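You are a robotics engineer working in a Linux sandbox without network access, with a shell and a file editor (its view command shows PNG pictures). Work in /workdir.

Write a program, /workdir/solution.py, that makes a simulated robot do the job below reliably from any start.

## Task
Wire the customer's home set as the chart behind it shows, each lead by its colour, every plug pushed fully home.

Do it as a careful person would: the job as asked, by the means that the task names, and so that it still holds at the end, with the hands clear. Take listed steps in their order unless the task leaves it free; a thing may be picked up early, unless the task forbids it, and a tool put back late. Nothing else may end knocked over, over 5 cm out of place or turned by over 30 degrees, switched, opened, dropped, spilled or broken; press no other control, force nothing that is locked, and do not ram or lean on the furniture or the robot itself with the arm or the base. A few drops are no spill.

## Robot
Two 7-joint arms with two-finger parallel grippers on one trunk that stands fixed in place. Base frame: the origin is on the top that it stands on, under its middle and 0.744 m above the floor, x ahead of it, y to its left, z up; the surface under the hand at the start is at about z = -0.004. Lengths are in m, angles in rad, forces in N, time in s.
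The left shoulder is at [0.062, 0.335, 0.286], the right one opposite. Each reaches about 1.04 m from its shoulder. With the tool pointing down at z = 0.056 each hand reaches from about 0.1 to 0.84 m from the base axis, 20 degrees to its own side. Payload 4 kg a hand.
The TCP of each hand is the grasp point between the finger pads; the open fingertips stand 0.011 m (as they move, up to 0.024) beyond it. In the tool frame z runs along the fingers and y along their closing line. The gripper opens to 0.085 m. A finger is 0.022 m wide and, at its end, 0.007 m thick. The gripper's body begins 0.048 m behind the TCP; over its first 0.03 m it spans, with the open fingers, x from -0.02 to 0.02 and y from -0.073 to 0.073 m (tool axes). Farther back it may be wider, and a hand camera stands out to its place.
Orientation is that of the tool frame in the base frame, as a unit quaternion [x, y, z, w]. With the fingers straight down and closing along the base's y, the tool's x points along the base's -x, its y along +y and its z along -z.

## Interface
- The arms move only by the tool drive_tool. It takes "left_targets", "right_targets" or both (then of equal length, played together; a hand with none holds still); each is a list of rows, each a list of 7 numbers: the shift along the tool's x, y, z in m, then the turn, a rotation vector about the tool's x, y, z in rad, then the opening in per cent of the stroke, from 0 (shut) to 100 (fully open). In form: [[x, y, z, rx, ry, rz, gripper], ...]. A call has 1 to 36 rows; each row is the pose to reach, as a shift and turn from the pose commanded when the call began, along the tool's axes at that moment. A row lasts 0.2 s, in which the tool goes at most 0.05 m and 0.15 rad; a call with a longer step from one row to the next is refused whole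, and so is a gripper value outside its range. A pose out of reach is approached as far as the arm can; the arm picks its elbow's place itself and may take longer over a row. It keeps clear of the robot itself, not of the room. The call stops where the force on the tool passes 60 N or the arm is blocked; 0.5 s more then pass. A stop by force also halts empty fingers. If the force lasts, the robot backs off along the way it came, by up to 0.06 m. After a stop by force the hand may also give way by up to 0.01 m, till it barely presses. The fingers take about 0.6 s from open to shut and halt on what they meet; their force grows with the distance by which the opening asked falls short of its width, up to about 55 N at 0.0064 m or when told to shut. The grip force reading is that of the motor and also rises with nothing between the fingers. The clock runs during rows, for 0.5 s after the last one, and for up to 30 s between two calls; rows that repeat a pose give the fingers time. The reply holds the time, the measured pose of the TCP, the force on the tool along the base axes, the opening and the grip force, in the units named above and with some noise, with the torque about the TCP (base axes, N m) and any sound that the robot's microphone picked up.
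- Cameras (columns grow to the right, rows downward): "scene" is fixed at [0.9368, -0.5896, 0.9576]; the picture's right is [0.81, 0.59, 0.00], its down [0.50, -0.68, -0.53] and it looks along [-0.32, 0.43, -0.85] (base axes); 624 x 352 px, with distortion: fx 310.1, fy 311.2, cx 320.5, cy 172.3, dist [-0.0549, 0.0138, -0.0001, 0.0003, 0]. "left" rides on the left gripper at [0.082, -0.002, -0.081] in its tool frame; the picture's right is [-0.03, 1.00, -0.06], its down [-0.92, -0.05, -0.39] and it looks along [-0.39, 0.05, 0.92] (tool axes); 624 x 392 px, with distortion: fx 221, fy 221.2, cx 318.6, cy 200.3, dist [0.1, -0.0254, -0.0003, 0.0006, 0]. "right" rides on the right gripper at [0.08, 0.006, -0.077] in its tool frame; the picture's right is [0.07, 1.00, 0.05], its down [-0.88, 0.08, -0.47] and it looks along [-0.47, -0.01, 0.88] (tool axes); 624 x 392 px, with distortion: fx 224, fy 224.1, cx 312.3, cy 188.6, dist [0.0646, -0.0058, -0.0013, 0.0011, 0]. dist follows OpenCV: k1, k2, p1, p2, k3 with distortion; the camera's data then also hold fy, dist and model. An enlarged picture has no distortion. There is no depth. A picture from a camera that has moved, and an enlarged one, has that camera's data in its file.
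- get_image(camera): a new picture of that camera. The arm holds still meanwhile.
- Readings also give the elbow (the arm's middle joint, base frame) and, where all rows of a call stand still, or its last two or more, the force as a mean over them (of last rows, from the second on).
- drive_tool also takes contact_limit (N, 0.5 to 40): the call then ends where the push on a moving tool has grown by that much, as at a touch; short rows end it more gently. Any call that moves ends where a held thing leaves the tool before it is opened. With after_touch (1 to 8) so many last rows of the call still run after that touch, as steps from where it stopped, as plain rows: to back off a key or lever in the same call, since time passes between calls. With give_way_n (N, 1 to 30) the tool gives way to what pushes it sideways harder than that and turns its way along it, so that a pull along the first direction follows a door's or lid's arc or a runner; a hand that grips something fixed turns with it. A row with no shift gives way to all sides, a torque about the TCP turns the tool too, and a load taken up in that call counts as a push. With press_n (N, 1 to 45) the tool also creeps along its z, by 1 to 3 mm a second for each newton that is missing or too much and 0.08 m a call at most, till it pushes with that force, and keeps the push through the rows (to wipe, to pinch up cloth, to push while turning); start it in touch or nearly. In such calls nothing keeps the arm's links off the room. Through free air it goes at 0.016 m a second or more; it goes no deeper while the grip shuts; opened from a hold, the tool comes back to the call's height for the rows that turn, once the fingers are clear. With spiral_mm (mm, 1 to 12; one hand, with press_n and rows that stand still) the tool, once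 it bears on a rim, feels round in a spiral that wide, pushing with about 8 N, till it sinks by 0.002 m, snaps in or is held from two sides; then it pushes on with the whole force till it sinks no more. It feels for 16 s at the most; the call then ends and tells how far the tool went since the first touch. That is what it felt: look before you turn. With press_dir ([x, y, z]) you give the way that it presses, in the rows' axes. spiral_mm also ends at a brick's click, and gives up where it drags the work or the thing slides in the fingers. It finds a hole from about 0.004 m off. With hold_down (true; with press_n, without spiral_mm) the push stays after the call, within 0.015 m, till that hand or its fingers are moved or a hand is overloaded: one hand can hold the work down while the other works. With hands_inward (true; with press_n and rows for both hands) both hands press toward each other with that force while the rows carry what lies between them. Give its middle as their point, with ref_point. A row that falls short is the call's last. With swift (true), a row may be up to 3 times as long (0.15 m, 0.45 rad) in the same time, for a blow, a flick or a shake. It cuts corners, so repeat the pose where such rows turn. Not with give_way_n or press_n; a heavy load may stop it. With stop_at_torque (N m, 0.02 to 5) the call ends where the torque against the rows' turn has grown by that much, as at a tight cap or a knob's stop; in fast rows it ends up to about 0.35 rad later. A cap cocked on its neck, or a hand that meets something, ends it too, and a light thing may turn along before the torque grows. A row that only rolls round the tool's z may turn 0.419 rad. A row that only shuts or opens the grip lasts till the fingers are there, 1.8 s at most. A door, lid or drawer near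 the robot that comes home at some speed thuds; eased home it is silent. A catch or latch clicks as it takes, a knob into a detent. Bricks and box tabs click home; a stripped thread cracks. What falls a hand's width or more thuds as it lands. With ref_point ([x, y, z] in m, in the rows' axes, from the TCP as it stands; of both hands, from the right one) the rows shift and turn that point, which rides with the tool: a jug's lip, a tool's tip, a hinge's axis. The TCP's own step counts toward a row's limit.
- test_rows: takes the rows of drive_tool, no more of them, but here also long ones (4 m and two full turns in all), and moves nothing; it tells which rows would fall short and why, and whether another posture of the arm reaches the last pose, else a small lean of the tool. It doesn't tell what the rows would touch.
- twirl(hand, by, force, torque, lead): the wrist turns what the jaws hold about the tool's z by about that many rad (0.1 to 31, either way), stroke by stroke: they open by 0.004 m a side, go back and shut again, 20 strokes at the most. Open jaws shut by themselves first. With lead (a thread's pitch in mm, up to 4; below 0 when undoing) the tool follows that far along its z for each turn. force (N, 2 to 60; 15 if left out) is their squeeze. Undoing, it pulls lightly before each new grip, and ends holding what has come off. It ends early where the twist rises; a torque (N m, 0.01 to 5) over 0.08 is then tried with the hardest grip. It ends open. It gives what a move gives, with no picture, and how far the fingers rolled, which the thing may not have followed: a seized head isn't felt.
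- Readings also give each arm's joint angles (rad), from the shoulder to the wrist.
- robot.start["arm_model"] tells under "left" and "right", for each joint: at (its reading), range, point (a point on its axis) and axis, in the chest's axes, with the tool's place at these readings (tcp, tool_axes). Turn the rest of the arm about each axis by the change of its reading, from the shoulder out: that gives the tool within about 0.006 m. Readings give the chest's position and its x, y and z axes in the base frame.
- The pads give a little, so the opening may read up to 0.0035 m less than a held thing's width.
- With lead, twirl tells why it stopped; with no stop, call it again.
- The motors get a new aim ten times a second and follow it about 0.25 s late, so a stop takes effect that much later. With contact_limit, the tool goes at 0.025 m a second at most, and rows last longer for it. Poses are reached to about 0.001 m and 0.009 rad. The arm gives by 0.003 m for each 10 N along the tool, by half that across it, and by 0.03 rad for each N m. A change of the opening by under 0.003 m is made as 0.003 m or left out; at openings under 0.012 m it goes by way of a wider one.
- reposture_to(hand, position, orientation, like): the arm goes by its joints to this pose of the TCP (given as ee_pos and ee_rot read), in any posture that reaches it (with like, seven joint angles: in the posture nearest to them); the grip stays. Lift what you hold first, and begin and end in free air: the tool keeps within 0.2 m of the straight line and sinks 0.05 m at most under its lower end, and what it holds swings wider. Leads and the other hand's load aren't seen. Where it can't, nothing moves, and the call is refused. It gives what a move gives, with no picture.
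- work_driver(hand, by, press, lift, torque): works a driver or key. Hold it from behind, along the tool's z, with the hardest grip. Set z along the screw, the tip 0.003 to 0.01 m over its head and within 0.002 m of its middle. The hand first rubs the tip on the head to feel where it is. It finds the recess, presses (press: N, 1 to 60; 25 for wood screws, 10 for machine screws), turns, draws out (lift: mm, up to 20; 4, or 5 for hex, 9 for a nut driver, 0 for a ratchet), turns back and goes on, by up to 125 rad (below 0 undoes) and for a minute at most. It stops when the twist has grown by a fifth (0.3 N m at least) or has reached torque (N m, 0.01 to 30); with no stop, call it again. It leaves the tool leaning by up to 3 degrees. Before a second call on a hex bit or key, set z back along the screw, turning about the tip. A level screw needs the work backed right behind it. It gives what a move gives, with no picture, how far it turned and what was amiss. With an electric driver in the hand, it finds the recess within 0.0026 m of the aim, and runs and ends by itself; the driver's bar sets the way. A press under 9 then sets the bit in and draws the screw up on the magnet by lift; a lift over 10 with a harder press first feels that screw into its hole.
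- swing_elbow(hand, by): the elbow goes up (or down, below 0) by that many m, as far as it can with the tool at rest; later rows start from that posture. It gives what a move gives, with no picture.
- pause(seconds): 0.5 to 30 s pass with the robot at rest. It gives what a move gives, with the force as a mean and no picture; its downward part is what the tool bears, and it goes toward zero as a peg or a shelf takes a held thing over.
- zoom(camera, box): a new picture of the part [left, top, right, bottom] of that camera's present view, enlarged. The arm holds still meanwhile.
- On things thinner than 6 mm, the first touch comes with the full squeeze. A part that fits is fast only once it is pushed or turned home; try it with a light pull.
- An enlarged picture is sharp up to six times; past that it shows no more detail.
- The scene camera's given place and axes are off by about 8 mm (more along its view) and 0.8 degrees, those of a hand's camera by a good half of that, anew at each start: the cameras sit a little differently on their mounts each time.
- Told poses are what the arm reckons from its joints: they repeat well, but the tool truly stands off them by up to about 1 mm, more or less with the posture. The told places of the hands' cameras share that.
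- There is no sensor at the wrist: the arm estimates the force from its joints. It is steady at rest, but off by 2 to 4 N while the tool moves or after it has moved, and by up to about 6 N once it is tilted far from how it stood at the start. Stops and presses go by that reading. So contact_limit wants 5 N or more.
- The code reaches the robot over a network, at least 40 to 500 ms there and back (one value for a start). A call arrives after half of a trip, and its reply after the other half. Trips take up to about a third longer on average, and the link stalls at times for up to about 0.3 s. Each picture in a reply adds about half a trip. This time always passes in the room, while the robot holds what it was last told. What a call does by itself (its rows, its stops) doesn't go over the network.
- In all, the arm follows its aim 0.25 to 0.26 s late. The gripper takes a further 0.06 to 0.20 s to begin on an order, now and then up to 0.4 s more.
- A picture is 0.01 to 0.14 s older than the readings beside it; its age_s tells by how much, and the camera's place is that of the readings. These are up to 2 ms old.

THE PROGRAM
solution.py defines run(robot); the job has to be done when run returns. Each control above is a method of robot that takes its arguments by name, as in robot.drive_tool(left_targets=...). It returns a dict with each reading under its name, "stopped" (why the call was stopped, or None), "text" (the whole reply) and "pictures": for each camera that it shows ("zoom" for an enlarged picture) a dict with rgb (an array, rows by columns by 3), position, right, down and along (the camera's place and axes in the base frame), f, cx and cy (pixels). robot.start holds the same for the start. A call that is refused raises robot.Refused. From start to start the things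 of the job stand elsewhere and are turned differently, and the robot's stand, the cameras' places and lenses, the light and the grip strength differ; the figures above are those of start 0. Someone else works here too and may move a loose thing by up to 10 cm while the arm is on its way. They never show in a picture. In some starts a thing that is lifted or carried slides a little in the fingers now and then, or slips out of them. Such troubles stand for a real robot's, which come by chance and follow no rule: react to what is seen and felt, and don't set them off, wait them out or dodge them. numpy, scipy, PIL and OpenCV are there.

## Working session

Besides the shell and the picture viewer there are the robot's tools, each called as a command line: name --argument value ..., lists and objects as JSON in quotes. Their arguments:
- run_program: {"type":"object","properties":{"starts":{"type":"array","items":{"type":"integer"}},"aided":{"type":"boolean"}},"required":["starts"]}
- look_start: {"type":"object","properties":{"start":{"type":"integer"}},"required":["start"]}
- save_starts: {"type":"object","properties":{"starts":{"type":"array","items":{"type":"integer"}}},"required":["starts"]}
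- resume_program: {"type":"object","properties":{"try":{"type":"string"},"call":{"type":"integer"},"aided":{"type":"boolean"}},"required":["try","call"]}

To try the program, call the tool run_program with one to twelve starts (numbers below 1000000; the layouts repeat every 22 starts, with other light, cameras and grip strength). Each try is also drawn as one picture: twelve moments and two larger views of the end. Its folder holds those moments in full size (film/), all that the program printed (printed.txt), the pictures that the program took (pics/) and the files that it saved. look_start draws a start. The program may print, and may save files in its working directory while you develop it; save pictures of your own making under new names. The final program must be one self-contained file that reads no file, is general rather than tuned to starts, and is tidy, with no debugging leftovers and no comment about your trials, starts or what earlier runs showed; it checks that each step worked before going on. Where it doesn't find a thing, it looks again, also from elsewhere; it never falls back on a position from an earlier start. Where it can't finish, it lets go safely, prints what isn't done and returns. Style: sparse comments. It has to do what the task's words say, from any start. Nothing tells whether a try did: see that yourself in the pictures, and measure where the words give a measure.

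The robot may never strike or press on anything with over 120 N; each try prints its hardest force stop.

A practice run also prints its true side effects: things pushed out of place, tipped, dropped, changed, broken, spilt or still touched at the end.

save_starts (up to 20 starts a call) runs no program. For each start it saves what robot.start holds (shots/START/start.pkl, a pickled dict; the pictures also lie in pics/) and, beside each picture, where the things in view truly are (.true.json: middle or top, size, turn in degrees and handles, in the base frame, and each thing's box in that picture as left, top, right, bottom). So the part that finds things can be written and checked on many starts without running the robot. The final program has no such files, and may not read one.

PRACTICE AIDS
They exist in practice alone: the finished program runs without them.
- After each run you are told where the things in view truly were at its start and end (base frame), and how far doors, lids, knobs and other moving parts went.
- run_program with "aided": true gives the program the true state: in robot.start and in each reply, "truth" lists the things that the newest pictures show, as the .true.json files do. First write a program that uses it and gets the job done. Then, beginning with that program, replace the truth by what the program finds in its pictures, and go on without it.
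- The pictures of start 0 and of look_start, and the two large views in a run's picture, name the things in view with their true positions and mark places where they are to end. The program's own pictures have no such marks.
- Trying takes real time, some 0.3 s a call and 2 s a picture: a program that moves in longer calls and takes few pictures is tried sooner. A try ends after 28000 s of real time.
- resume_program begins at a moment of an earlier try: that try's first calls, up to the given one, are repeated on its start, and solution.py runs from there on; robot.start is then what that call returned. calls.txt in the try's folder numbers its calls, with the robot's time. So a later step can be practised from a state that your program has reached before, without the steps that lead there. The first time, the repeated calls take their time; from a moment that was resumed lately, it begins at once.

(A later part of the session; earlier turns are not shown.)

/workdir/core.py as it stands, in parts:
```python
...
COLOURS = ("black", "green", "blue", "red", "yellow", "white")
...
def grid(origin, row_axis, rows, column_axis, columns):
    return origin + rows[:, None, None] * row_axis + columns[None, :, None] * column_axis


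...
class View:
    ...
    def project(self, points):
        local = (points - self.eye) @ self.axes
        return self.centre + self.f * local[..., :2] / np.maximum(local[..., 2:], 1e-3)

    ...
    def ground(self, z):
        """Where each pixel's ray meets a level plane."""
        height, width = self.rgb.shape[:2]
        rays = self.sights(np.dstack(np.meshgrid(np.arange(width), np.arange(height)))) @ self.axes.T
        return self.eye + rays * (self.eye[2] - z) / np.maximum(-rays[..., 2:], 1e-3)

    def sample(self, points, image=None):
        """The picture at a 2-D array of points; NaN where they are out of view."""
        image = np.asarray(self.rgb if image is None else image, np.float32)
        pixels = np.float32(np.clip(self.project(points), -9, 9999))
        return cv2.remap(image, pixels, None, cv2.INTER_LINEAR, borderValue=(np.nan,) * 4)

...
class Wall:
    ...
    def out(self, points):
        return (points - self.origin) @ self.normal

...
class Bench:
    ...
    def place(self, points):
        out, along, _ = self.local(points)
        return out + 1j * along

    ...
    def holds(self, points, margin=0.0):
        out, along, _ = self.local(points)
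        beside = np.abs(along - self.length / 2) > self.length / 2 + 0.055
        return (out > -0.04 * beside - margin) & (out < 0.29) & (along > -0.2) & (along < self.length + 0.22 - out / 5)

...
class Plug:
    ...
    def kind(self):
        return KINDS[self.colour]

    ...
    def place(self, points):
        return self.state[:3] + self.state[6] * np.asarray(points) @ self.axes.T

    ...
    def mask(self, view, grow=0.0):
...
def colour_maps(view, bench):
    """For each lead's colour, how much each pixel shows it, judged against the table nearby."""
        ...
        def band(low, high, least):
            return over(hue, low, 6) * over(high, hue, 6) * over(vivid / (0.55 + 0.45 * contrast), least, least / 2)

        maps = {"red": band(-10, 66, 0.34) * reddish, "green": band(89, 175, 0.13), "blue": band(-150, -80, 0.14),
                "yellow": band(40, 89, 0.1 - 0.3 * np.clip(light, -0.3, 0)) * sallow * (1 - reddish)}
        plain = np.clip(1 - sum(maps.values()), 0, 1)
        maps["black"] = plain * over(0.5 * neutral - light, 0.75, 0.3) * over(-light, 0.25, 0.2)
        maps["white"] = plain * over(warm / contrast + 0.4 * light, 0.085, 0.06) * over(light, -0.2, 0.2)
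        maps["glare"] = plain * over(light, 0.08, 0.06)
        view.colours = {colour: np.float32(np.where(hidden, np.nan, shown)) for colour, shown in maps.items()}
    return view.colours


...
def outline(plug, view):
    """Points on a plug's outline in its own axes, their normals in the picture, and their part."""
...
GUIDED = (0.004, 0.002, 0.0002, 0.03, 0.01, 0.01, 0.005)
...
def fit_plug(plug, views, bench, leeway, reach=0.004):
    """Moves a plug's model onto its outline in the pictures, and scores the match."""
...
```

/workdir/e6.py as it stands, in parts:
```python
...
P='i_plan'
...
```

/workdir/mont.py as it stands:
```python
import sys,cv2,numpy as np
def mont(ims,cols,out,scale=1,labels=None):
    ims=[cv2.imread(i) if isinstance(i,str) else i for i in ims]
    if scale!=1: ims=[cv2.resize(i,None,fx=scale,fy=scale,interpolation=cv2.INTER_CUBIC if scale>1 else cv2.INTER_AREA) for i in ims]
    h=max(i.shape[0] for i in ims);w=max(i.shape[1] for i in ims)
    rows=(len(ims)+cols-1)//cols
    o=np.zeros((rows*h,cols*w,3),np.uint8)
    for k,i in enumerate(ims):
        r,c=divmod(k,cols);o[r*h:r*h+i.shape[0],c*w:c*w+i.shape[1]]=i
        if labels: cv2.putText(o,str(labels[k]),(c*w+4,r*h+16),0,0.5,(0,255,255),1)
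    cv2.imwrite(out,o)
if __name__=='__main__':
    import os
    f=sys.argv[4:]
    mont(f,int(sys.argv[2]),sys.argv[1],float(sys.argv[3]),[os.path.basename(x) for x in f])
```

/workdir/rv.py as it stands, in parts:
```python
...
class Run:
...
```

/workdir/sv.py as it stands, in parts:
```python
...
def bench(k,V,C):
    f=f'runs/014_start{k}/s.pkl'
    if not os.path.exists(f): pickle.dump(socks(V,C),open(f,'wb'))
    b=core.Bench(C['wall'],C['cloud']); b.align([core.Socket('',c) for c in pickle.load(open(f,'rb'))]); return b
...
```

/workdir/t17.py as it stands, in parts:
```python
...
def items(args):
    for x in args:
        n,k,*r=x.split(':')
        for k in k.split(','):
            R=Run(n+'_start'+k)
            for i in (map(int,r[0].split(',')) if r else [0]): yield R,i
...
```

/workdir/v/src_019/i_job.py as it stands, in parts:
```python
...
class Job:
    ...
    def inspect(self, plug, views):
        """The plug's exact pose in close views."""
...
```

```bash
cd /workdir && cat src/d_wall.py src/e_socket.py; cat rv.py; cat t17.py; ls
```

```text
# The partition and its chart

WALL_CAP = 0.005


class Wall:
    """The partition, found from the points on its chart and the edges of its top."""

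    def __init__(self, cloud, views):
        self.heading = 0.0
        for step, count in ((0.02, 20), (0.003, 8)):
            trials = self.heading + step * np.arange(-count, count + 1)
            sharpness = [sum((self.edges(view, heading)[1] ** 2).sum() for view in views)
                         for heading in trials]
            self.heading = trials[0] + step * peak(sharpness)
        self.normal, self.along = level(self.heading), level(self.heading + np.pi / 2)
        depth = cloud @ self.normal
        raised = (cloud[:, 2] > 0.1) & (cloud[:, 2] < 0.4) & (depth > 0.15) & (depth < 0.6)
        near = (np.abs(depth - np.arange(0.15, 0.6, 0.002)[:, None]) < 0.005) & raised
        chart = cloud[near[near.sum(1).argmax()]]
        if len(chart) < 12:
            raise Trouble("the partition with the chart was not found")
        depths = np.median(chart @ self.normal) + np.arange(-0.04, 0.006, 0.0005)
        heights = np.arange(0.36, 0.45, 0.0005)[:, None]
        front, back = 0, 0
        for view in views:
            angles, edges = self.edges(view, self.heading)
            seen = np.arctan2(view.eye @ self.normal - depths, view.eye[2] - heights)
            front = front + np.interp(seen, angles, edges.mean(1))
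            back = back + np.interp(seen, angles, np.abs(edges).max(1))
        row, column = np.unravel_index(np.argmax(front[:, 64:]), front[:, 64:].shape)
        row = min(row + round(WALL_CAP / 0.0005), len(heights) - 1)
        self.origin, self.top = depths[64 + column] * self.normal, heights[row, 0]
        self.thickness = depths[64 + column] - depths[np.argmax(back[row, :column + 36])]

    @staticmethod
    def edges(view, heading):
        """Strength of the level edges that run square to a heading, by their angle from plumb."""
        angles = np.arange(-0.2, 1.4, 0.003)
        rays = view.eye - np.sin(angles)[:, None] * level(heading) - np.cos(angles)[:, None] * UP
        fan = rays[:, None] + np.linspace(-1.2, 1.2, 120)[:, None] * level(heading + np.pi / 2)
        slope = ndimage.gaussian_filter1d(np.log(view.sample(fan) + 10), 1.2, 0, order=1)
        return angles, np.nan_to_num(np.clip(slope, -0.05, 0.05)).sum(1)

    def point(self, out, along, z):
        return self.origin + out * self.normal + along * self.along + z * UP

    def out(self, points):
        return (points - self.origin) @ self.normal

    def distance(self, points):
        aside = np.maximum(np.abs(self.out(points) + self.thickness / 2) - self.thickness / 2, 0)
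        return np.hypot(aside, np.maximum(points[..., 2] - self.top, 0))


HUES = {"red": 35, "yellow": 80, "green": 147, "blue": -117}


def read_chart(views, wall, sockets):
    """The colour of the wire that the chart, a scale drawing of the row, runs to each socket."""
    places = np.array([socket.centre @ wall.along for socket in sockets])
    middle, pixel = (places[0] + places[-1]) / 2, 0.001
    plane = grid(wall.point(0, middle, wall.top), UP, np.arange(-0.26, -0.1, 0.004),
                 wall.along, np.arange(-0.6, 0.6, pixel))
    total, count = 0, 0
    for view in views:
        if wall.out(view.eye) > 0.1:
            shown = np.log(view.sample(plane, view.unhidden()) + 10)
            ink = shown - np.nanmedian(np.vstack([shown[:, 300:900].reshape(-1, 3), np.ones(3)]), 0)
            weight = np.isfinite(ink) * (unit(view.eye - plane) @ wall.normal)[..., None] ** 8
            total, count = total + weight * np.nan_to_num(ink), count + weight
    ink = ndimage.uniform_filter(total / (count + 1e-9), (6, 5, 1))
    _, hue, strength = tint((ink - ndimage.median_filter(ink, (1, 45, 1)))[:, :, None])
    match = strength / (strength + 0.06) * np.exp(8 * np.cos(np.radians(hue - list(HUES.values()))) - 8)
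    trials = np.mgrid[0.55:1.05:0.004, -0.1:0.1:0.002].reshape(2, -1, 1)
    square = [socket.shape == "square" for socket in sockets]
    columns = ((0.6 + trials[1] + trials[0] * (places[square] - middle)) / pixel).astype(int)
    worth = np.array([np.sqrt(row[columns].max(2)).sum(1) for row in match])
    row, trial = np.unravel_index(worth.argmax(), worth.shape)
    table = match[row, columns[trial]]
    wires = [list(HUES)[k] for k in table.argmax(1)]
    if sorted(wires) != sorted(2 * list(HUES)) or table.max(1).min() < 0.3:
        raise Trouble("the chart could not be read")
    return [{"round": "black", "flat": "white"}.get(socket.shape) or wires.pop(0) for socket in sockets]
# Sockets

SOCKET_HEIGHT, DEVICE_HEIGHT = 0.033, 0.058
AERIAL_SETBACK, AERIAL_HEIGHT = 0.065, 0.19
COUNTER = 0.19  # room between the first socket and the counter beside the table
SOCKET_SIZES = {"square": (0.013, 0.0093), "round": (0.0057, 0.0057), "flat": (0.015, 0.005)}


@dataclass(eq=False)
class Socket:
    shape: str
    centre: np.ndarray
    colour: str = ""
    filled: bool = False
    home: bool = False
    tugged: bool = False
    gap: float = 0.0
    pushes: int = 0


def socket_blobs(view, middle, heading):
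    """Dark blobs of a socket's shape on the upright plane through a point: (shape, place)."""
    pixel = 0.00025
    plane = grid(middle, UP, np.arange(-0.03, 0.03, pixel),
                 level(heading + np.pi / 2), np.arange(-0.1, 0.1, pixel))
    grey = np.nan_to_num(view.sample(plane, view.unhidden()).mean(2))
    hits = []
    for threshold in range(12, 240, 4):
        count, labels, stats, centres = cv2.connectedComponentsWithStats(np.uint8(grey < threshold))
        for i in np.flatnonzero((stats[:, 4] > 300) & (stats[:, 4] < 3000)):
            size = np.sqrt(12 * np.var(np.nonzero(labels == i), axis=1))[::-1]
            for shape, wanted in SOCKET_SIZES.items():
                if np.abs(size * pixel - wanted).max() < 0.0012 and stats[i, 4] > 0.95 * size.prod():
                    hits.append((shape, centres[i]))
    blobs = []
    while hits:
        same = [np.linalg.norm(centre - hits[0][1]) < 12 for _, centre in hits]
        shapes, centres = map(np.array, zip(*itertools.compress(hits, same)))
        shape = max(SOCKET_SIZES, key=list(shapes).count)
        column, row = pixel * np.median(centres[shapes == shape], 0)
        if sum(same) >= 2:
            blobs.append((shape, plane[0, 0] + row * UP + column * level(heading + np.pi / 2)))
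        hits = list(itertools.compress(hits, np.logical_not(same)))
    return blobs


def locate_sockets(sightings, bench):
    """Crosses the rays to the blobs; keeps what stands at a socket's height, in the row's order."""
    rays = []
    for view, shape, place in sightings:
        ray = unit(place - view.eye)
        place = on_level(view.eye, place, bench.table + SOCKET_HEIGHT)
        rays.append((view.eye, shape, place, np.eye(3) - np.outer(ray, ray)))
    crossings = []
    while rays:
        same = [r[1] == rays[0][1] and np.linalg.norm(r[2] - rays[0][2]) < 0.008 for r in rays]
        eyes, shapes, _, across = zip(*itertools.compress(rays, same))
        rays = list(itertools.compress(rays, np.logical_not(same)))
        if np.linalg.eigvalsh(sum(across))[0] > 0.01:
            centre = np.linalg.solve(sum(across), sum(m @ eye for m, eye in zip(across, eyes)))
            if abs(centre[2] - bench.table - SOCKET_HEIGHT) < 0.008:
                crossings.append((shapes[0], centre, np.mean(eyes, 0)))
    heights = [centre[2] for _, centre, _ in crossings]
    sockets = [Socket(shape, on_level(eye, centre, np.median(heights))) for shape, centre, eye in crossings]
    fronts = [socket.centre @ bench.normal for socket in sockets]
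    sockets = [socket for socket, front in zip(sockets, fronts) if abs(front - np.median(fronts)) < 0.004]
    return sorted(sockets, key=lambda socket: socket.centre @ bench.along)


class Bench:
    """The table in front of the row of devices."""

    def __init__(self, wall, cloud):
        self.heading, self.normal, self.along = wall.heading, wall.normal, wall.along
        cloud = cloud[(wall.out(cloud) > 0.05) & (wall.out(cloud) < 0.55)]
        self.table = np.median(cloud[np.abs(cloud[:, 2]) < 0.04, 2]) - 0.008
        tops = cloud[(wall.out(cloud) < 0.45) & (np.abs(cloud[:, 2] - self.table - 0.053) < 0.012)]
        if len(tops) < 20:
            raise Trouble("the devices were not found")
        tops = tops[np.abs(tops @ wall.along - np.percentile(tops @ wall.along, [8, 92]).mean()) < 0.5]
        first, last = np.percentile(tops @ wall.along, [1, 99]) + [0.04, 0]
        self.origin = wall.point(np.percentile(wall.out(tops), 90) + 0.005, first, 0)
        self.length, self.sockets, self.sizes = last - first, [], []

    def align(self, sockets):
        out, along, _ = self.local(np.array([socket.centre for socket in sockets]))
        self.origin = self.point(np.median(out), along[0], -self.table)
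        self.length, self.sockets = along[-1] - along[0], sockets
        self.rescale(1.0)

    def rescale(self, size):
        """Takes in a measured size of the set, on which the sockets' height over the table depends."""
        self.sizes.append(size)
        self.table = self.sockets[0].centre[2] - SOCKET_HEIGHT * np.median(self.sizes)

    def point(self, out, along, height=0.0):
        return self.origin + out * self.normal + along * self.along + (self.table + height) * UP

    def local(self, points):
        """Distance from the devices' fronts, from the first socket along the row, and height."""
        offset = points - self.origin
        return offset @ self.normal, offset @ self.along, points[..., 2] - self.table

    def place(self, points):
        out, along, _ = self.local(points)
        return out + 1j * along

    def spot(self, places, heights=0.0):
        return self.point(*(np.asarray(v)[..., None] for v in (places.real, places.imag, heights)))

    def holds(self, points, margin=0.0):
        out, along, _ = self.local(points)
        beside = np.abs(along - self.length / 2) > self.length / 2 + 0.055
        return (out > -0.04 * beside - margin) & (out < 0.29) & (along > -0.2) & (along < self.length + 0.22 - out / 5)

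    def clears(self, poses, opening=0.03):
        """Whether the hand stays off the devices and the counter in these poses."""
        poses = np.array(poses)
        hand = hand_points(round(opening, 3)) @ axes_of(poses).swapaxes(1, 2)
        out, along, height = self.local(poses[:, None, :3] + hand)
        inside = (out < 0.002) & (height < DEVICE_HEIGHT) | (out < -AERIAL_SETBACK) & (height < AERIAL_HEIGHT)
        return ~(inside | (along < -COUNTER)).any(1)

    def seated(self, socket):
        return Plug(socket.colour, np.r_[socket.centre, self.heading, 0, 0, 1])

    def lying(self, colour, middle, heading):
        length, _, height = KINDS[colour].body
        return Plug(colour, np.r_[(middle - level(heading) * length / 2)[:2], self.table + height / 2, heading, 0, 0, 1])

    def plugged(self):
        return [self.seated(socket) for socket in self.sockets if socket.filled]


# run viewer: load(dir) -> R with .views (each has .n, .truth), .notes, .bench ; attempts
import core,lg,numpy as np,sys,warnings,cv2
from core import *
from sv import seg,draw,BGR
from mont import mont
warnings.simplefilter('ignore'); np.set_printoptions(precision=3,suppress=True,linewidth=220); core.note=lambda *a,**k:None
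def obj(v):
    if isinstance(v,list): return [obj(x) for x in v]
        d={k:obj(x) for k,x in v.items() if k!='__c'}
        if '__c' not in v: return d
        c=getattr(core,v['__c']); o=c.__new__(c); o.__dict__.update(d); return o
    return v
class Run:
    def __init__(s,name):
        s.name=name; s.L=lg.read('runs/'+name); s.ev=[]; st=s.L[0][2]; s.views=[]; s.bench=None
        for n,kw,r in s.L:
            if n=='note':
                r=obj(r); r['n']=st.get('n'); r['st']=st; s.ev.append((kw,r))
                if kw=='mapped': s.bench=r['bench']; s.wall=r['wall']; s.mounts=r['mounts']; s.map=r
            elif n=='zoom' and 'refused' not in r:
                h=kw['camera']; v=View(r['pictures']['zoom'],np.zeros(6),Arm(None,h,st).pose,st[h+'_grip_width']); v.arm=h; v.truth=r.get('truth'); v.n=r['n']; v.st=st
                s.views.append(v); s.ev.append(('view',v))
            elif 'refused' not in r: st=r; s.ev.append(('call',dict(r,kw=kw,name=n)))
        if s.bench:
            for v in s.views: v.remount(s.mounts[v.arm])
            s.casts={h:colour_cast([v for v in s.views if v.arm==h and v.n<=s.map['n'] and v.hand[2]<0.2],s.bench) for h in s.mounts}
            for v in s.views: v.cast=s.casts[v.arm]; v.cut_out=None
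        s.att=[]; cur=None; pend=[]
        for w,r in s.ev:
            if w in('survey','again','final'):
                cur={w:r,'n':r['n'],'over':pend[-4:],'views':[],'push':[],'calls':[],'ev':[]}
                if s.att and w=='survey': s.att[-1]['views']=s.att[-1]['views'][:-4]
                s.att.append(cur)
            elif w=='view':
                pend.append(r)
                if cur: cur['views'].append(r)
            elif cur and w=='call': cur['calls'].append(r)
            elif cur and w=='push': cur['push'].append(r)
            elif cur: cur[w]=r; r['view']=pend[-1]
            if cur: cur['ev'].append((w,r))
    def loc(s,p): return '(%d,%d|%d)'%(*(1000*np.array(s.bench.local(p.middle)[:2])),np.degrees(wrap(p.heading-s.bench.heading)))
    def plain(s,i):
        a=s.att[i]; P=a['push']
        return 'attempt' in a and 'trouble' not in a and 'caught' not in a and 'snag' not in a and P and P[-1]['snapped'] and sum(r['asked']==0 for r in P)==1 and len(P)<=8 and a['seated']['off'][0]<0.0016 and a['seated']['score']>0.5 and not any('leant' in c['text'] for c in a['calls'])
    def short(s,i):
        a=s.att[i]; return '%s%d:%d'%(a['attempt']['plug'].colour[:3],a['attempt']['socket'],[r['asked'] for r in a['push'] if r['snapped']][0])
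    def line(s,i):
        a=s.att[i]; mm=lambda v:','.join('%.1f'%x for x in np.atleast_1d(1000*v))
        t='%d n%d'%(i,a['n'])+(' miss%d'%a['survey']['missing'] if a.get('survey',{}).get('missing') else '')
        if 'again' in a: t+=' AGAIN %d'%a['again']['socket']
        if 'attempt' in a: r=a['attempt']; t+=' %s %s%s s%.1f>%d%s'%(r['arm'][0],r['plug'].colour,s.loc(r['plug']),r['plug'].score,r['socket'],'' if r['free'] else '!%d'%(1000*(np.imag(r['place']) if np.ndim(r['place'])==0 else r['place'][1])))
        if 'inspected' in a: p=a['inspected']['plug']; t+=' i%.1f z%d'%(p.score,round(1000*s.bench.local(p.middle)[2]))
        if 'grasp' in a: g=a['grasp']['grasp']; t+=' %s c%.1f t%.2f'%('SQ' if g.square else 'st%d'%(g.width*1000)+(s.loc(a['goal']['goal']) if 'goal' in a else ''),g.cost,np.hypot(*g.pose[3:5]))
        if 'haul' in a: t+=' HAUL%d(%d,%d)'%(1000*a['haul']['distance'],*(1000*np.array(s.bench.local(a['haul']['spot'])[:2])))
        if 'snag' in a: t+=' SNAG'
        if 'tow' in a: t+=' TOW%d'%(1000*a['tow']['height'])
        if 'inspected' in a and abs(a['inspected']['plug'].state[5])>0.5: t+=' ROLL%.1f'%a['inspected']['plug'].state[5]
        if 'caught' in a: t+=' CAUGHT%s'%a['caught']['force']
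        if 'hover' in a and (a['hover']['score']<0.5 or np.abs(a['hover']['shift'][:2]).max()>0.0015): t+=' h%.2f[%s]'%(a['hover']['score'],mm(a['hover']['shift'][:2]))
        if 'touch' in a: t+=' touch'+mm(a['touch']['short'])
        if 'grip' in a: t+=' w'+mm(a['grip']['width'])
        for w,r in a['ev']:
            if w=='inhand': t+=' ih%.2f[%s]'%(r['score'],mm(r['off']))
        if a['push']: t+=' P '+' '.join('%s/%d%s'%(mm(r['gap']),r['force'],'*'*r['snapped']) for r in a['push'] if r.get('asked',1))
        if 'final' in a: S=[r for w,r in a['ev'] if w=='seated']; t+=' FINAL min%.2f gap%s'%(min(r['score'] for r in S),mm(np.percentile([r['off'][0] for r in S],[0,100]))) if S else ' FINAL'
        elif 'seated' in a: t+=' seat%.1f[%s]'%(a['seated']['score'],mm(a['seated']['off']))
        if any('leant' in c['text'] for c in a['calls']): t+=' LEANT'
        if 'trouble' in a: t+=' !! '+a['trouble']['why'][:60]+a['trouble'].get('error','')
        return t
def calls(R,a,b):
    for w,r in R.ev:
        if w=='call' and a<=r['n']<=b:
            h=r['kw'].get('hand') or ('left' if 'left_targets' in r['kw'] else 'right'); A=Arm(None,h,r)
            print(r['n'],r['name'][:5],h[0],r['clock'],np.round(A.pose,4),r[h+'_force'],r[h+'_grip_width'],np.round(r[h+'_joint angles'],1),str(lg.extra(r))[:110])
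if __name__=='__main__':
    import glob
    for n in [x for a in sys.argv[1:] if a[0]!='-' for x in sorted(glob.glob('runs/'+(a if '_' in a else a+'_*')),key=lambda x:int(x.split('start')[1]))]:
        R=Run(n[5:]); print('==',n[5:],'L%d'%(int(n.split('start')[1])%22),'cpu',[round(r['cpu']) for w,r in R.ev if w not in('view','call')][-1:],'t',[r['clock'] for w,r in R.ev if w=='call'][-1:],' '.join(R.short(i) for i in range(len(R.att)) if R.plain(i)),open(n+'/printed.txt').read().replace('Not done: the','ND').replace('plug is not home in socket','').replace('\n',' ')[:300])
        seen={}
        for i,a in enumerate(R.att):
            if R.plain(i): continue
            if '-t' in sys.argv and not ({'trouble','haul','caught','final','again','snag','tow'}&set(a) or a['push'] or 'ROLL' in R.line(i)): continue
            key=('attempt' in a and a['attempt']['socket'],a.get('trouble',{}).get('why',i)); seen[key]=seen.get(key,0)+1
            if seen[key]<=2: print(R.line(i))
        print('   n',len(R.att),{k:v for k,v in seen.items() if v>2})
# offline replay of survey + planner on a logged run: t17.py RUN:START:attempts
from rv import *
import time
def job(R,i=None):
    j=Job.__new__(Job); j.wall=R.wall; j.bench=b=R.bench; j.setbacks=[]; j.phantoms=[]; j.tries=collections.Counter(); j.chance=np.random.default_rng(0); b.sizes=[1.]
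    j.arms=[Arm(None,n,R.L[0][2]) for n in('left','right')]
    for a in j.arms: a.wall=j.wall; a.sockets={s:s.centre for s in b.sockets if a.serves(s.centre)}
    j.notes={}; core.note=lambda w,**k:j.notes.update({w:k})
    j.share_out()
    if not hasattr(R,'spare'): R.spare=j.spare_places()
    j.spare=R.spare
    if i is not None:
        for s,f in zip(b.sockets,R.att[i]['survey']['filled']): s.filled=f
        V=list(R.att[i]['over']); j.go=lambda *a:None
        for a in j.arms: a.look=lambda *x:V.pop(0)
        j.survey()
    return j
def show(P): return ' '.join('%d%s'%(n,'' if pl else '>%d'%round(g.imag*100)) for n,g,pl in P)
def rel(C,L): return ' '.join('%s%s%s'%(COLOURS[a][:3],'#%d'%L[a,b] if abs(L[a,b])>1 else '=' if C[a,b] and C[b,a] else '>' if C[a,b] else '<',COLOURS[b][:3]) for a,b in itertools.combinations(range(6),2) if C[a,b] or C[b,a])
def items(args):
    for x in args:
        n,k,*r=x.split(':')
        for k in k.split(','):
            R=Run(n+'_start'+k)
            for i in (map(int,r[0].split(',')) if r else [0]): yield R,i
if __name__=='__main__':
  for R,i in items(sys.argv[1:]):
    t0=time.time(); j=job(R,i); t=time.time(); s,arm,place,plugging=j.choose(); t1=time.time(); P=j.notes['plan']
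    print(R.name[9:],'L%d'%(int(R.name[9:])%22),i,arm.name[0],len(P['plan']),'c%.1f'%P['cost'],show(P['plan']),'|',rel(P['covers'],P['links']),[(p.colour,R.loc(p)) for p in j.loose.values() if not p.score],np.round([t-t0,t1-t]),flush=True)
av.py
ba0.py
ba1.py
build.sh
cam.py
core.py
cv.py
dev_collect.py
dev_push.py
dev_short.py
dev_touch.py
devlog.py
e1.py
e2.py
e3.py
e4.py
e5.py
e6.py
ed.py
fake.py
gv.py
lg.py
lib0.py
log.pkl
mkresume.py
mont.py
ov.py
pics
pv.py
reach.py
runs
rv.py
shots
solution.py
src
start0
survey0.py
sv.py
t1.py
t10.py
t11.py
t12.py
t13.py
t14.py
t15.py
t16.py
t17.py
t18.py
t19.py
t2.py
t20.py
t21.py
t22.py
t23.py
t24.py
t25.py
t26.py
t27.py
t28.py
t29.py
t3.py
t30.py
t31.py
t32.py
t33.py
t34.py
t35.py
t36.py
t37.py
t38.py
t39.py
t4.py
t40.py
t41.py
t42.py
t43.py
t44.py
t45.py
t46.py
t47.py
t48.py
t49.py
t5.py
t50.py
t51.py
t52.py
t53.py
t54.py
t6.py
t7.py
t8.py
t9.py
v
```

```bash
cd /workdir && python rv.py 024_start104 | cut -c1-260
```

```text
== 024_start104 L16 cpu [525] t [3897.1] blu8:22 red4:22 gre2:22 whi11:28 yel9:22 whi10:28 bla1:28 yel6:22 gre0:36 blu7:16 red5:22 ND black  4. 
0 n163 r green(151,166|-32) s0.9>0!100 i0.9 z6 st14(64,94|-2) c1.7 t0.45 w14.8
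1 n196 r red(111,472|2) s1.0>5!420 i1.0 z7 st14(65,425|0) c1.7 t0.45 w14.8
3 n268 r blue(131,303|45) s0.8>7!460 i0.9 z6 st14(34,457|4) c1.7 t0.45 w14.8
4 n303 l yellow(109,631|-7) s0.9>9!600 i0.9 z6 st14(64,606|0) c1.6 t0.26 TOW319 w14.8
7 n407 r red(50,423|-11) s0.9>5 i1.0 z6 st14(37,335|-11) c1.9 t0.15 w14.8
8 n434 r black(18,51|11) s0.9>3 i0.8 z5 SQ c0.2 t0.00 w11.5 ih0.42[-0.3] P 4.7/6 1.9/11 -1.1/16* -1.2/19* seat0.3[-0.9,-0.1]
10 n508 r blue(31,456|-17) s0.9>7!420 i0.9 z6 st14(31,415|-8) c1.6 t0.15 w14.8
11 n535 l yellow(131,567|28) s0.9>6!460 i0.9 z6 st14(35,453|4) c1.9 t0.39 w15.1
14 n638 r green(57,98|28) s0.9>0!60 i0.9 z7 st14(64,53|2) c1.5 t0.08 w14.8
18 n779 r black(5,207|0) s0.7>3!220 i0.5 z33 st11(65,219|0) c1.5 t0.08 SNAG w11.5 seat0.8[-0.5,0.1] !! the right arm was stopped: stopped in row 2 (right hand): th
20 n853 r black(7,208|0) s0.8>3!220 i0.5 z34 st11(64,219|0) c1.5 t0.08 SNAG h0.53[-1.9,-0.0] w11.5 seat0.9[-0.7,0.0] !! the right arm was stopped: stopped in row 2 (right hand): th
21 n888 r black(4,205|0) s0.7>3!220 i0.7 z5 HAUL40(71,223) !! the fingers cannot get at it
24 n975 r black(7,189|-3) s0.8>3!220 !! it is not where it seemed to be
27 n1062 r black(11,210|-3) s1.0>3!220 i0.9 z30 st11(82,224|12) c1.0 t0.08 w11.5
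28 n1090 r black(77,224|-31) s1.0>3 i0.9 z5 SQ c0.1 t0.15 w11.5 ih0.76[-1.2] P 4.0/7 1.0/11 -1.4/16* -1.4/20* seat0.3[-0.8,-0.2]
29 n1127 r black(9,229|179) s0.6>3!220 i0.6 z5 HAUL30(23,209) !! the fingers cannot get at it
33 n1249 r black(9,209|-1) s0.9>3!220 i0.7 z34 st11(80,219|-1) c0.5 t0.08 w11.5
35 n1317 r black(78,220|-27) s1.0>3 i1.0 z5 SQ c0.2 t0.08 w11.5 ih0.78[-0.9] P 5.2/5 4.0/10 -0.5/10* -0.5/18* seat0.3[-0.6,-0.0]
39 n1405 l black(7,210|179) s0.7>3!220 !! the left arm cannot look there
47 n1612 r black(49,214|-19) s1.0>3 i1.0 z5 SQ c0.2 t0.08 w11.5 ih0.72[-0.9] P 4.3/6 1.7/11 -0.7/18* -0.7/22* seat0.3[-1.1,-0.0]
48 n1649 l black(10,232|-178) s0.6>3!220 !! the left arm cannot look there
   n 50 {(3, "the right arm was stopped: stopped in row 2 (right hand): the force on the tool changed by as much as was asked; the commanded pose now lies on the row's line, as far along as the tool got"): 13, (3, 'the fingers cannot get at it'): 9}
```

```bash
cd /workdir && cat gv.py; cat mont.py; cat sv.py | head -40; cat > t55.py <<'E'
# check views: t55.py RUN:START:attempts
from t17 import *
ims=[]
for R,i in items(sys.argv[1:]):
    for w,r in R.att[i]['ev']:
        if w=='seated':
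            v=r['view']; p=r['plug']; im=v.rgb.copy()
            m=colour_maps(v,R.bench)[p.colour]
            pts,_,_=outline(p,v)
            for x,y in v.project(p.place(pts)): cv2.circle(im,(int(x),int(y)),1,(255,0,255),-1)
            cv2.putText(im,'%d s%d %.2f'%(i,r['socket'],r['score']),(5,20),0,0.6,(255,0,0),2)
            ims+= [im,np.dstack([np.uint8(np.nan_to_num(m,nan=0.5)*255)]*3)]
print(len(ims),ims[0].shape)
h,w=ims[0].shape[:2]; ims=[cv2.resize(x,(w,h)) for x in ims]
while len(ims)%4: ims.append(0*ims[0])
cv2.imwrite('v/a.png',cv2.resize(np.vstack([np.hstack(ims[k:k+4]) for k in range(0,len(ims),4)])[...,::-1],None,fx=0.7,fy=0.7))
E
python t55.py 024:104:8,18,28,35
```

```text
# gv.py 024:103:9,12 -> fingertips drawn on a close view and the hover view
from t17 import *
ims=[]
for R,i in items(sys.argv[1:]):
    a=R.att[i]; g=a['grasp']['grasp']; b=R.bench; p=g.plug; A=axes_of(g.pose)
    print(R.name,i,'x%.1f z%.1f open%.1f askew%.2f pitch%.2f roll%.2f c%.1f sl%.1f'%(1000*(g.tip-p.state[:3])@p.axes[:,0],1000*(g.tip[2]-a['inspected']['table']),1000*g.opening,wrap(g.pose[5]-p.heading),A[2,0],A[2,1],g.cost,1000*[x for x in job(R).arms if x.name==a['attempt']['arm']][0].slack([g.pose])[0]),'w',a.get('grip',{}).get('width'),a.get('grip',{}).get('off'))
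    v=a['hover']['view']; im=v.rgb[...,::-1].copy()
    for q in v.project(g.pose[:3]+(fingertips(g.opening)+[0,0,finger_reach(g.opening)])@A.T): cv2.circle(im,tuple(np.int32(q)),1,(255,0,255),-1)
    cv2.putText(im,'%s:%d'%(R.name[9:],i),(3,14),0,0.5,(0,255,255)); ims.append(cv2.resize(im,None,fx=.7,fy=.7,interpolation=cv2.INTER_AREA))
mont(ims,4,'v/a.png')
import sys,cv2,numpy as np
def mont(ims,cols,out,scale=1,labels=None):
    ims=[cv2.imread(i) if isinstance(i,str) else i for i in ims]
    if scale!=1: ims=[cv2.resize(i,None,fx=scale,fy=scale,interpolation=cv2.INTER_CUBIC if scale>1 else cv2.INTER_AREA) for i in ims]
    h=max(i.shape[0] for i in ims);w=max(i.shape[1] for i in ims)
    rows=(len(ims)+cols-1)//cols
    o=np.zeros((rows*h,cols*w,3),np.uint8)
    for k,i in enumerate(ims):
        r,c=divmod(k,cols);o[r*h:r*h+i.shape[0],c*w:c*w+i.shape[1]]=i
        if labels: cv2.putText(o,str(labels[k]),(c*w+4,r*h+16),0,0.5,(0,255,255),1)
    cv2.imwrite(out,o)
if __name__=='__main__':
    import os
    f=sys.argv[4:]
    mont(f,int(sys.argv[2]),sys.argv[1],float(sys.argv[3]),[os.path.basename(x) for x in f])
import core,lg,pickle,os,numpy as np,warnings
warnings.simplefilter('ignore'); np.set_printoptions(precision=4,suppress=True,linewidth=200)
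def load(k,run='014'):
    d=f'runs/{run}_start{k}'; L=lg.read(d); st=L[0][2]; V=[]
    for n,kw,r in L:
        if n!='zoom': st=r; continue
        h=kw['camera']; v=core.View(r['pictures']['zoom'],np.zeros(6)); v.arm=h; v.truth=r.get('truth'); v.st=st
        v.hand=v.pose=core.Arm(None,h,st).pose; v.opening=st[h+'_grip_width']; w=kw['box'][2]-kw['box'][0]; z=v.pose[2]
        v.kind='high' if z>0.4 else ('over' if w==624 else 'mid' if w>200 else 'plug') if z>0.2 else 'low' if w==624 else 'sock'; V.append(v)
    if not os.path.exists(d+'/cal.pkl'):
        pickle.dump({(h,a):core.calibrate([v for v in V if v.arm==h and v.kind in kinds]) for h in('left','right') for a,kinds in (('high',['high']),)},open(d+'/cal.pkl','wb'))
    C=pickle.load(open(d+'/cal.pkl','rb'))
    for v in V: v.remount(C[v.arm,'high'][0])
    X=np.vstack([C[h,'high'][1] for h in('left','right')])
    if not os.path.exists(d+'/wall.pkl'): pickle.dump(core.Wall(X,[v for v in V if v.kind=='high']),open(d+'/wall.pkl','wb'))
    C['wall']=pickle.load(open(d+'/wall.pkl','rb')); C['cloud']=X
    C['table']=np.mean([o['centre'][2]-o['size'][1]/2 for o in L[0][2]['truth'] if 'plug' in o['name'] and o['tilt']>88])
    return V,C,L
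def socks(V,C):
    w=C['wall']; T=C['table']
    S=[b[1] for v in V if v.kind=='sock' for b in core.socket_blobs(v,w.point(0.257,v.pose[:3]@w.along,T+0.032),w.heading)]
    tt=np.sort([s@w.along for s in S if abs(s[2]-T-0.033)<0.007]); return [w.point(0.2575,g.mean(),T+0.033) for g in np.split(tt,np.flatnonzero(np.diff(tt)>0.01)+1)]
def bench(k,V,C):
    f=f'runs/014_start{k}/s.pkl'
    if not os.path.exists(f): pickle.dump(socks(V,C),open(f,'wb'))
    b=core.Bench(C['wall'],C['cloud']); b.align([core.Socket('',c) for c in pickle.load(open(f,'rb'))]); return b
import cv2
BGR=dict(black=(0,0,0),green=(0,200,0),blue=(255,0,0),red=(0,0,255),yellow=(0,255,255),white=(255,255,255))
def seg(v,b):
    m=core.colour_maps(v,b); return np.uint8(np.clip(128+sum(np.nan_to_num(m[c])[...,None]*(np.array(BGR[c])-128) for c in m),0,255))
def draw(v,plugs,im=None):
    im=v.rgb[...,::-1].copy() if im is None else im
    for p in plugs:
        for u in v.project(p.place(core.outline(p,v)[0])):
            if 0<=u[0]<623 and 0<=u[1]<387: im[int(round(u[1])),int(round(u[0]))]=(255,0,255)
        cv2.putText(im,'%s%.2f'%(p.colour[:3],p.score),tuple(np.int32(v.project(p.middle))+[14,0]),0,0.4,(0,255,255))
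    return im
12 (388, 624, 3)
```

View /workdir/v/a.png

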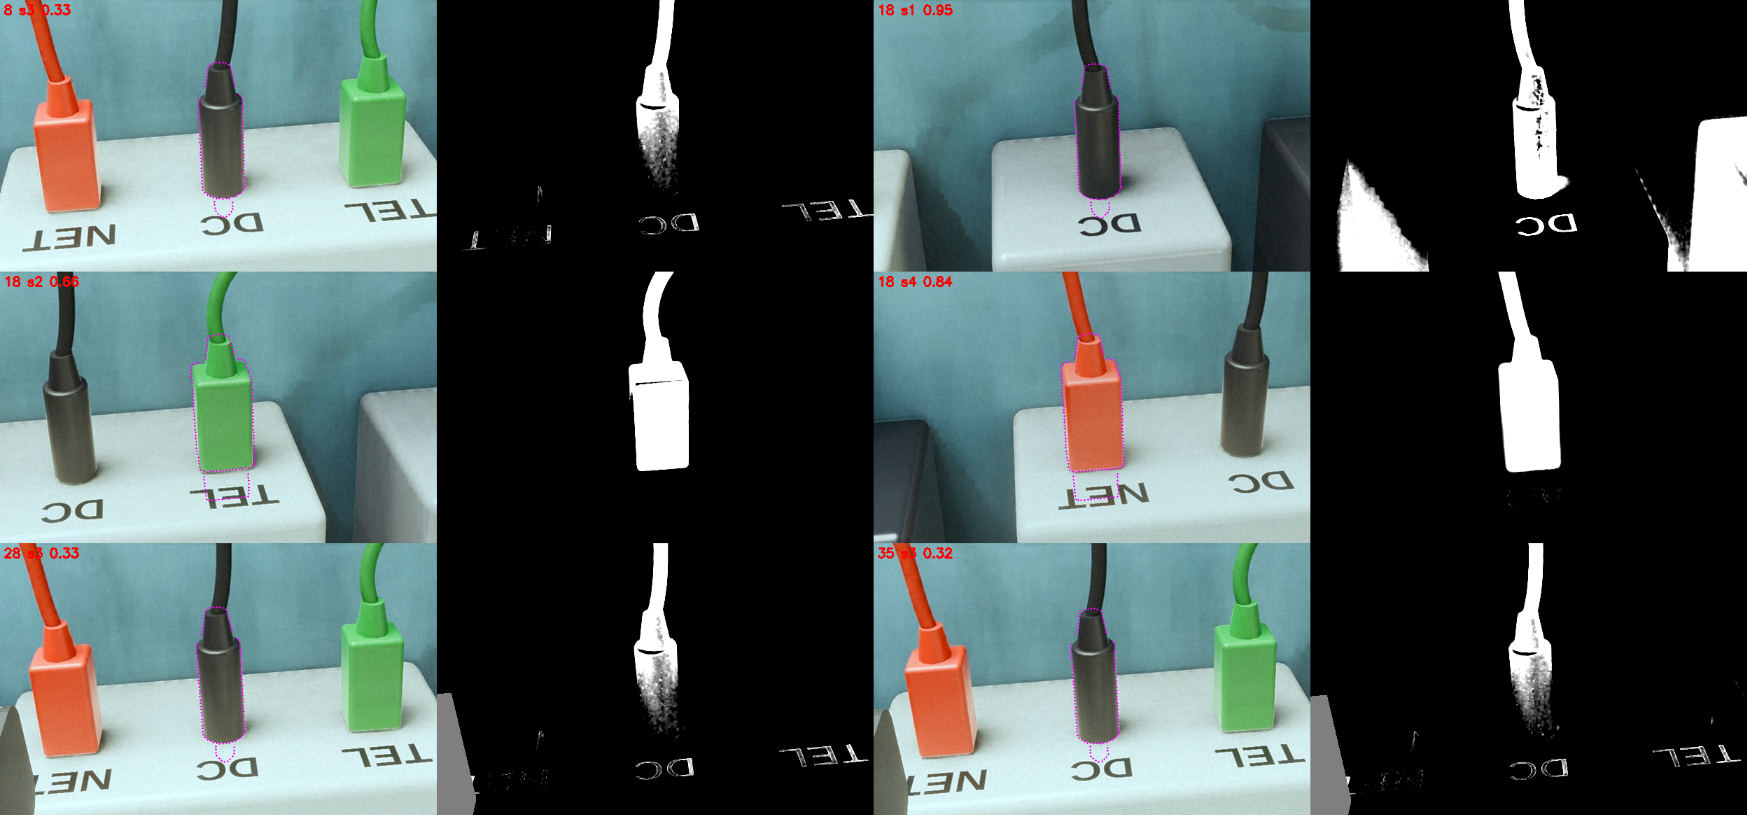

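```bash
cd /workdir && cat t46.py | head -40; cat t49.py | head -40; cat t47.py; cat > t56.py <<'E'
# colour statistics on seated plugs, all check views
from t17 import *
import glob,pickle
from multiprocessing import Pool
def stats(n):
    R=Run(n); out=[]
    if not R.bench: return out
    for w,r in R.ev:
        if w=='seated':
            v=r['view']; p=r['plug']; m=colour_maps(v,R.bench)
            L,W,_=p.kind.body
            inside=p.place(grid(0,np.eye(3)[0],np.linspace(0.1,0.9,12)*L,np.eye(3)[1],np.linspace(-0.38,0.38,6)*W))
            sh={c:np.nanmean(v.sample(inside,m[c])) for c in m}
            q=fit_plug(p,[v],R.bench,GUIDED,0.002)
            out.append((n,r['n'],r['socket'],p.colour,q.score,r['off'],sh)); v.colours=None; v.cut_out=None
    return out
if __name__=='__main__':
    names=[x[5:] for a in sys.argv[1:] for x in sorted(glob.glob('runs/%s_*'%a))]
    with Pool(4) as P: res=sum(P.map(stats,names),[])
    pickle.dump(res,open('v/t56.pkl','wb'))
    for c in COLOURS: print(c,np.percentile([r[4] for r in res if r[3]==c],[0,1,5,25,50]))
    for r in res:
        if r[4]<0.5: print(*r[:4],'%.2f'%r[4],1000*r[5],{k:round(float(x),2) for k,x in r[6].items() if x>0.05})
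E
nproc; time python t56.py 019 020 021 024
```

```text
# colour maps of surveys
from rv import *
ims=[]
PAL=np.array([(90,90,90),(0,200,0),(255,80,0),(0,0,255),(0,230,230),(255,255,255)])
for x in sys.argv[1:]:
    n,k,i,j=x.split(':'); R=Run(n+'_start'+k); b=R.bench; a=R.att[int(i)]
    for q in j.split(','):
        v=a['over'][int(q)] if q.isdigit() else a['views'][int(q[1:])]; m=colour_maps(v,b)
        ims+=[v.rgb[...,::-1].copy(),np.uint8((np.nan_to_num(np.dstack([m[c] for c in COLOURS]))@PAL).clip(0,255))]
mont([cv2.resize(i,None,fx=.7,fy=.7,interpolation=cv2.INTER_AREA) for i in ims],4,'v/a.png')
from rv import *
ims=[]
for x in sys.argv[1:]:
    n,k,ii=x.split(':'); R=Run(n+'_start'+k); b=R.bench
    for i in map(int,ii.split(',')):
        v=max(R.att[i]['over'],key=lambda v:v.eye[1]); m=colour_maps(v,b)
        g=v.rgb.astype(np.float32); med=cv2.medianBlur(v.rgb,61).astype(np.float32)
        e=np.uint8(np.clip(128+6*(cv2.GaussianBlur(g,(0,0),.7)-med),0,255))
        print(k,i,np.median(v.rgb[50:300,200:400].reshape(-1,3),0),v.cast, np.std((g-cv2.GaussianBlur(g,(0,0),3))[20:60,100:160],axis=(0,1)))
        ims+=[v.rgb[...,::-1].copy(),e[...,::-1].copy(),np.uint8(255*np.nan_to_num(m['white']))[...,None].repeat(3,2)]
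mont(ims,3,'v/a.png',0.95)
# survey regression against logs
from t17 import *
import glob
for n in sorted(sum((glob.glob('runs/%s_start*'%k) for k in sys.argv[1:]),[]),key=lambda x:int(x.split('start')[1])):
    R=Run(n[5:]); b=R.bench; out=n[5:]
    for i in (0,9):
        if i>=len(R.att) or 'survey' not in R.att[i]: continue
        j=job(R,i); new=list(j.loose.values()); old=R.att[i]['survey']['plugs']
        same=lambda p,q:p.colour==q.colour and np.linalg.norm(p.middle-q.middle)<.004 and abs(wrap(p.heading-q.heading))<.3
        out+=' |%d/%d min%.2f'%(len(new),len(j.open_sockets()),min(p.score for p in new))+''.join(' +'+p.colour[:3]+R.loc(p) for p in new if not any(same(p,q) for q in old))+''.join(' -'+p.colour[:3]+R.loc(p) for p in old if not any(same(p,q) for q in new))
    print(out)
2
black [0.302 0.328 0.685 0.861 0.95 ]
green [0.    0.    0.742 0.824 0.862]
blue [0.058 0.539 0.633 0.755 0.846]
red [0.78  0.784 0.843 0.896 0.935]
yellow [0.665 0.753 0.784 0.851 0.893]
white [0.465 0.492 0.621 0.703 0.882]
019_start23 211 11 white 0.46 [-0.43   0.102] {'red': 0.25, 'white': 0.75, 'glare': 0.75}
019_start23 1202 11 white 0.49 [-0.399  0.064] {'red': 0.24, 'white': 0.76, 'glare': 0.76}
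019_start42 827 0 green 0.00 [ 1.147 -0.288] {'black': 0.18}
019_start42 856 0 green 0.00 [1.001 0.494] {'black': 0.17}
019_start42 901 0 green 0.00 [ 0.881 -0.383] {'black': 0.15}
020_start55 1046 8 blue 0.06 [ 1.403 -1.339] {'white': 0.67, 'glare': 0.66}
024_start104 461 3 black 0.32 [-0.914 -0.059] {'yellow': 0.5, 'black': 0.47}
024_start104 1117 3 black 0.35 [-0.829 -0.237] {'yellow': 0.48, 'black': 0.48}
024_start104 1344 3 black 0.33 [-0.624 -0.022] {'yellow': 0.49, 'black': 0.47}
024_start104 1639 3 black 0.30 [-1.096 -0.021] {'yellow': 0.52, 'black': 0.44}
real	0m52.131s
user	1m31.837s
sys	0m3.282s
```

```bash
cd /workdir && cat > t57.py <<'E'
# lightness of pixels classed yellow: on true yellow plugs / on black plugs
from t17 import *
import glob,inspect
src=inspect.getsource(core.colour_maps).replace('maps["glare"] =','maps["light"]=light; maps["strength"]=strength; maps["own"]=smooth @ yellow; maps["glare"] =')
exec(src,core.__dict__)
for n in [x[5:] for a in sys.argv[1:] for x in sorted(glob.glob('runs/%s_*'%a))]:
    R=Run(n); D={'yellow':[],'black':[],'all':[]}
    for w,r in R.ev:
        if w in('seated','fitted') and r['plug'].colour in D and r['plug'].score>0.25:
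            v=r['view']; p=r['plug']; m=core.colour_maps(v,R.bench)
            k=cv2.erode(np.uint8(p.mask(v)),np.ones((5,5)))>0
            k&=m['yellow']>0.5
            D[p.colour].append(np.c_[m['light'][k],m['strength'][k],m['own'][k]]); v.colours=None
    for v in R.att[0]['over']:
        m=core.colour_maps(v,R.bench); k=(m['yellow']>0.5)&R.bench.holds(v.ground(R.bench.table),-0.03); D['all'].append(np.c_[m['light'][k],m['strength'][k],m['own'][k]])
    s=n
    for c in D:
        x=np.vstack(D[c]) if D[c] else []
        if len(x)>200: s+=' |%s %d L%s'%(c,len(x),np.round(np.percentile(x[:,0],[1,10,50,90]),2))+(' own%.2f'%np.median(x[:,2]))
    print(s,flush=True)
E
time python t57.py 020 021 024
```

```text
020_start44 |yellow 55655 L[-0.78 -0.26  0.17  0.27] own0.29 |all 9225 L[-0.88 -0.37  0.07  0.18] own0.13Traceback (most recent call last):
  File "/workdir/t57.py", line 14, in <module>
    for v in R.att[0]['over']:
             ~~~~~^^^
IndexError: list index out of range

real	0m3.608s
user	0m3.016s
sys	0m0.261s
```

```bash
cd /workdir && sed -i "s/    R=Run(n); D=/    R=Run(n)\n    if not R.att: continue\n    D=/" t57.py && time python t57.py 020 021 024
```

```text
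020_start44 |yellow 55655 L[-0.78 -0.26  0.17  0.27] own0.29 |all 9225 L[-0.88 -0.37  0.07  0.18] own0.13
020_start48 |yellow 62501 L[-1.08 -0.19  0.04  0.2 ] own0.47 |all 6624 L[-0.92 -0.57 -0.1  -0.01] own0.42
020_start50 |yellow 62614 L[-0.91 -0.09  0.1   0.22] own0.32 |all 9703 L[-0.75 -0.41 -0.02  0.15] own0.31
020_start51 |yellow 81127 L[-0.76  0.04  0.23  0.54] own0.75 |all 12164 L[-0.86 -0.5   0.06  0.3 ] own0.54
020_start53 |yellow 76070 L[-1.01 -0.16  0.21  0.33] own0.30 |all 10295 L[-0.81 -0.37  0.03  0.17] own0.28
020_start54 |yellow 102492 L[-0.33  0.06  0.22  0.37] own0.41 |black 222 L[-0.79 -0.28 -0.03  0.12] own0.13 |all 11347 L[-0.74 -0.31  0.07  0.26] own0.34
020_start55 |yellow 94675 L[-1.19 -0.12  0.03  0.19] own0.44 |all 8792 L[-0.94 -0.41 -0.13 -0.06] own0.34
020_start56 |yellow 69296 L[-1.03  0.    0.22  0.45] own0.55 |all 10348 L[-0.79 -0.45 -0.06  0.08] own0.55
020_start59 |yellow 145415 L[-0.84  0.03  0.24  0.41] own0.29 |black 692 L[-0.24 -0.21 -0.13  0.04] own0.10 |all 10723 L[-0.61 -0.27  0.14  0.26] own0.26
020_start64 |all 9980 L[-0.77 -0.28  0.05  0.09] own0.11
020_start65 |yellow 78957 L[-1.27 -0.21  0.14  0.32] own0.54 |black 2621 L[-0.51 -0.48 -0.37 -0.21] own0.12 |all 9252 L[-1.27 -0.76 -0.07  0.19] own0.43
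021_start66 |yellow 64144 L[-0.93 -0.09  0.2   0.3 ] own0.19 |all 9709 L[-0.91 -0.36  0.11  0.2 ] own0.15
021_start67 |yellow 73695 L[-1.14 -0.18  0.15  0.23] own0.13 |black 599 L[-0.62 -0.55 -0.44 -0.26] own0.14 |all 7818 L[-1.32 -0.5   0.03  0.13] own0.11
021_start68 |yellow 38017 L[-0.36 -0.09 -0.07 -0.04] own0.08 |all 7786 L[-1.09 -0.59 -0.11 -0.06] own0.10
021_start69 |yellow 75352 L[-1.06 -0.17  0.18  0.31] own0.42 |all 9105 L[-0.94 -0.6  -0.04  0.12] own0.35
021_start71 |yellow 71411 L[-0.73  0.03  0.22  0.46] own0.64 |black 2952 L[-0.56 -0.47 -0.36 -0.17] own0.11 |all 10816 L[-0.54 -0.33 -0.01  0.12] own0.52
021_start74 |yellow 70734 L[-1.05 -0.24  0.14  0.68] own1.35 |all 12885 L[-0.79 -0.47 -0.12  0.09] own0.98
021_start76 |yellow 116451 L[-0.88 -0.36  0.05  0.21] own0.30 |all 10371 L[-0.82 -0.44 -0.05  0.05] own0.24
021_start79 |yellow 57061 L[-0.19 -0.03  0.07  0.29] own0.73 |all 11347 L[-0.77 -0.38 -0.07  0.13] own0.61
021_start80 |yellow 79388 L[-0.92 -0.09  0.2   0.37] own0.36 |all 9138 L[-0.5  -0.2   0.09  0.18] own0.33
021_start86 |yellow 63787 L[-1.03  0.01  0.26  0.42] own0.44 |all 11256 L[-0.84 -0.45 -0.    0.2 ] own0.44
024_start101 |yellow 26955 L[-1.22 -0.41  0.04  0.37] own0.76 |all 9206 L[-1.01 -0.51 -0.09  0.09] own0.60
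024_start103 |yellow 66962 L[-0.73 -0.13  0.01  0.14] own0.32 |all 8844 L[-1.14 -0.65 -0.05  0.12] own0.30
024_start104 |yellow 44240 L[-0.72 -0.04  0.14  0.39] own0.59 |black 47203 L[-0.75 -0.63 -0.53 -0.38] own0.14 |all 8171 L[-0.72 -0.45 -0.13  0.03] own0.54
024_start105 |yellow 70610 L[-1.24 -0.46  0.15  0.35] own0.48 |all 10796 L[-1.03 -0.56 -0.    0.15] own0.42
024_start109 |yellow 73532 L[-1.08 -0.3   0.24  0.41] own0.33 |all 8299 L[-0.68 -0.42  0.02  0.21] own0.28
024_start89 |yellow 77938 L[-1.36 -0.48  0.09  0.32] own0.52 |all 9201 L[-0.9  -0.42 -0.14 -0.04] own0.47
024_start90 |yellow 63377 L[-1.07  0.03  0.29  0.54] own0.60 |all 9888 L[-0.91 -0.52  0.05  0.2 ] own0.46
024_start95 |yellow 60247 L[-1.04 -0.24  0.1   0.31] own0.57 |black 1440 L[-0.54 -0.48 -0.39 -0.26] own0.13 |all 9520 L[-0.96 -0.57 -0.06  0.1 ] own0.49
024_start96 |yellow 81757 L[-0.63  0.05  0.19  0.28] own0.25 |black 587 L[-0.33 -0.21 -0.08  0.15] own0.11 |all 9940 L[-0.75 -0.34  0.03  0.14] own0.21
024_start98 |yellow 85978 L[-0.94 -0.24  0.29  0.54] own0.70 |all 9633 L[-0.57 -0.25 -0.    0.23] own0.58
real	1m3.743s
user	1m2.046s
sys	0m1.255s
```

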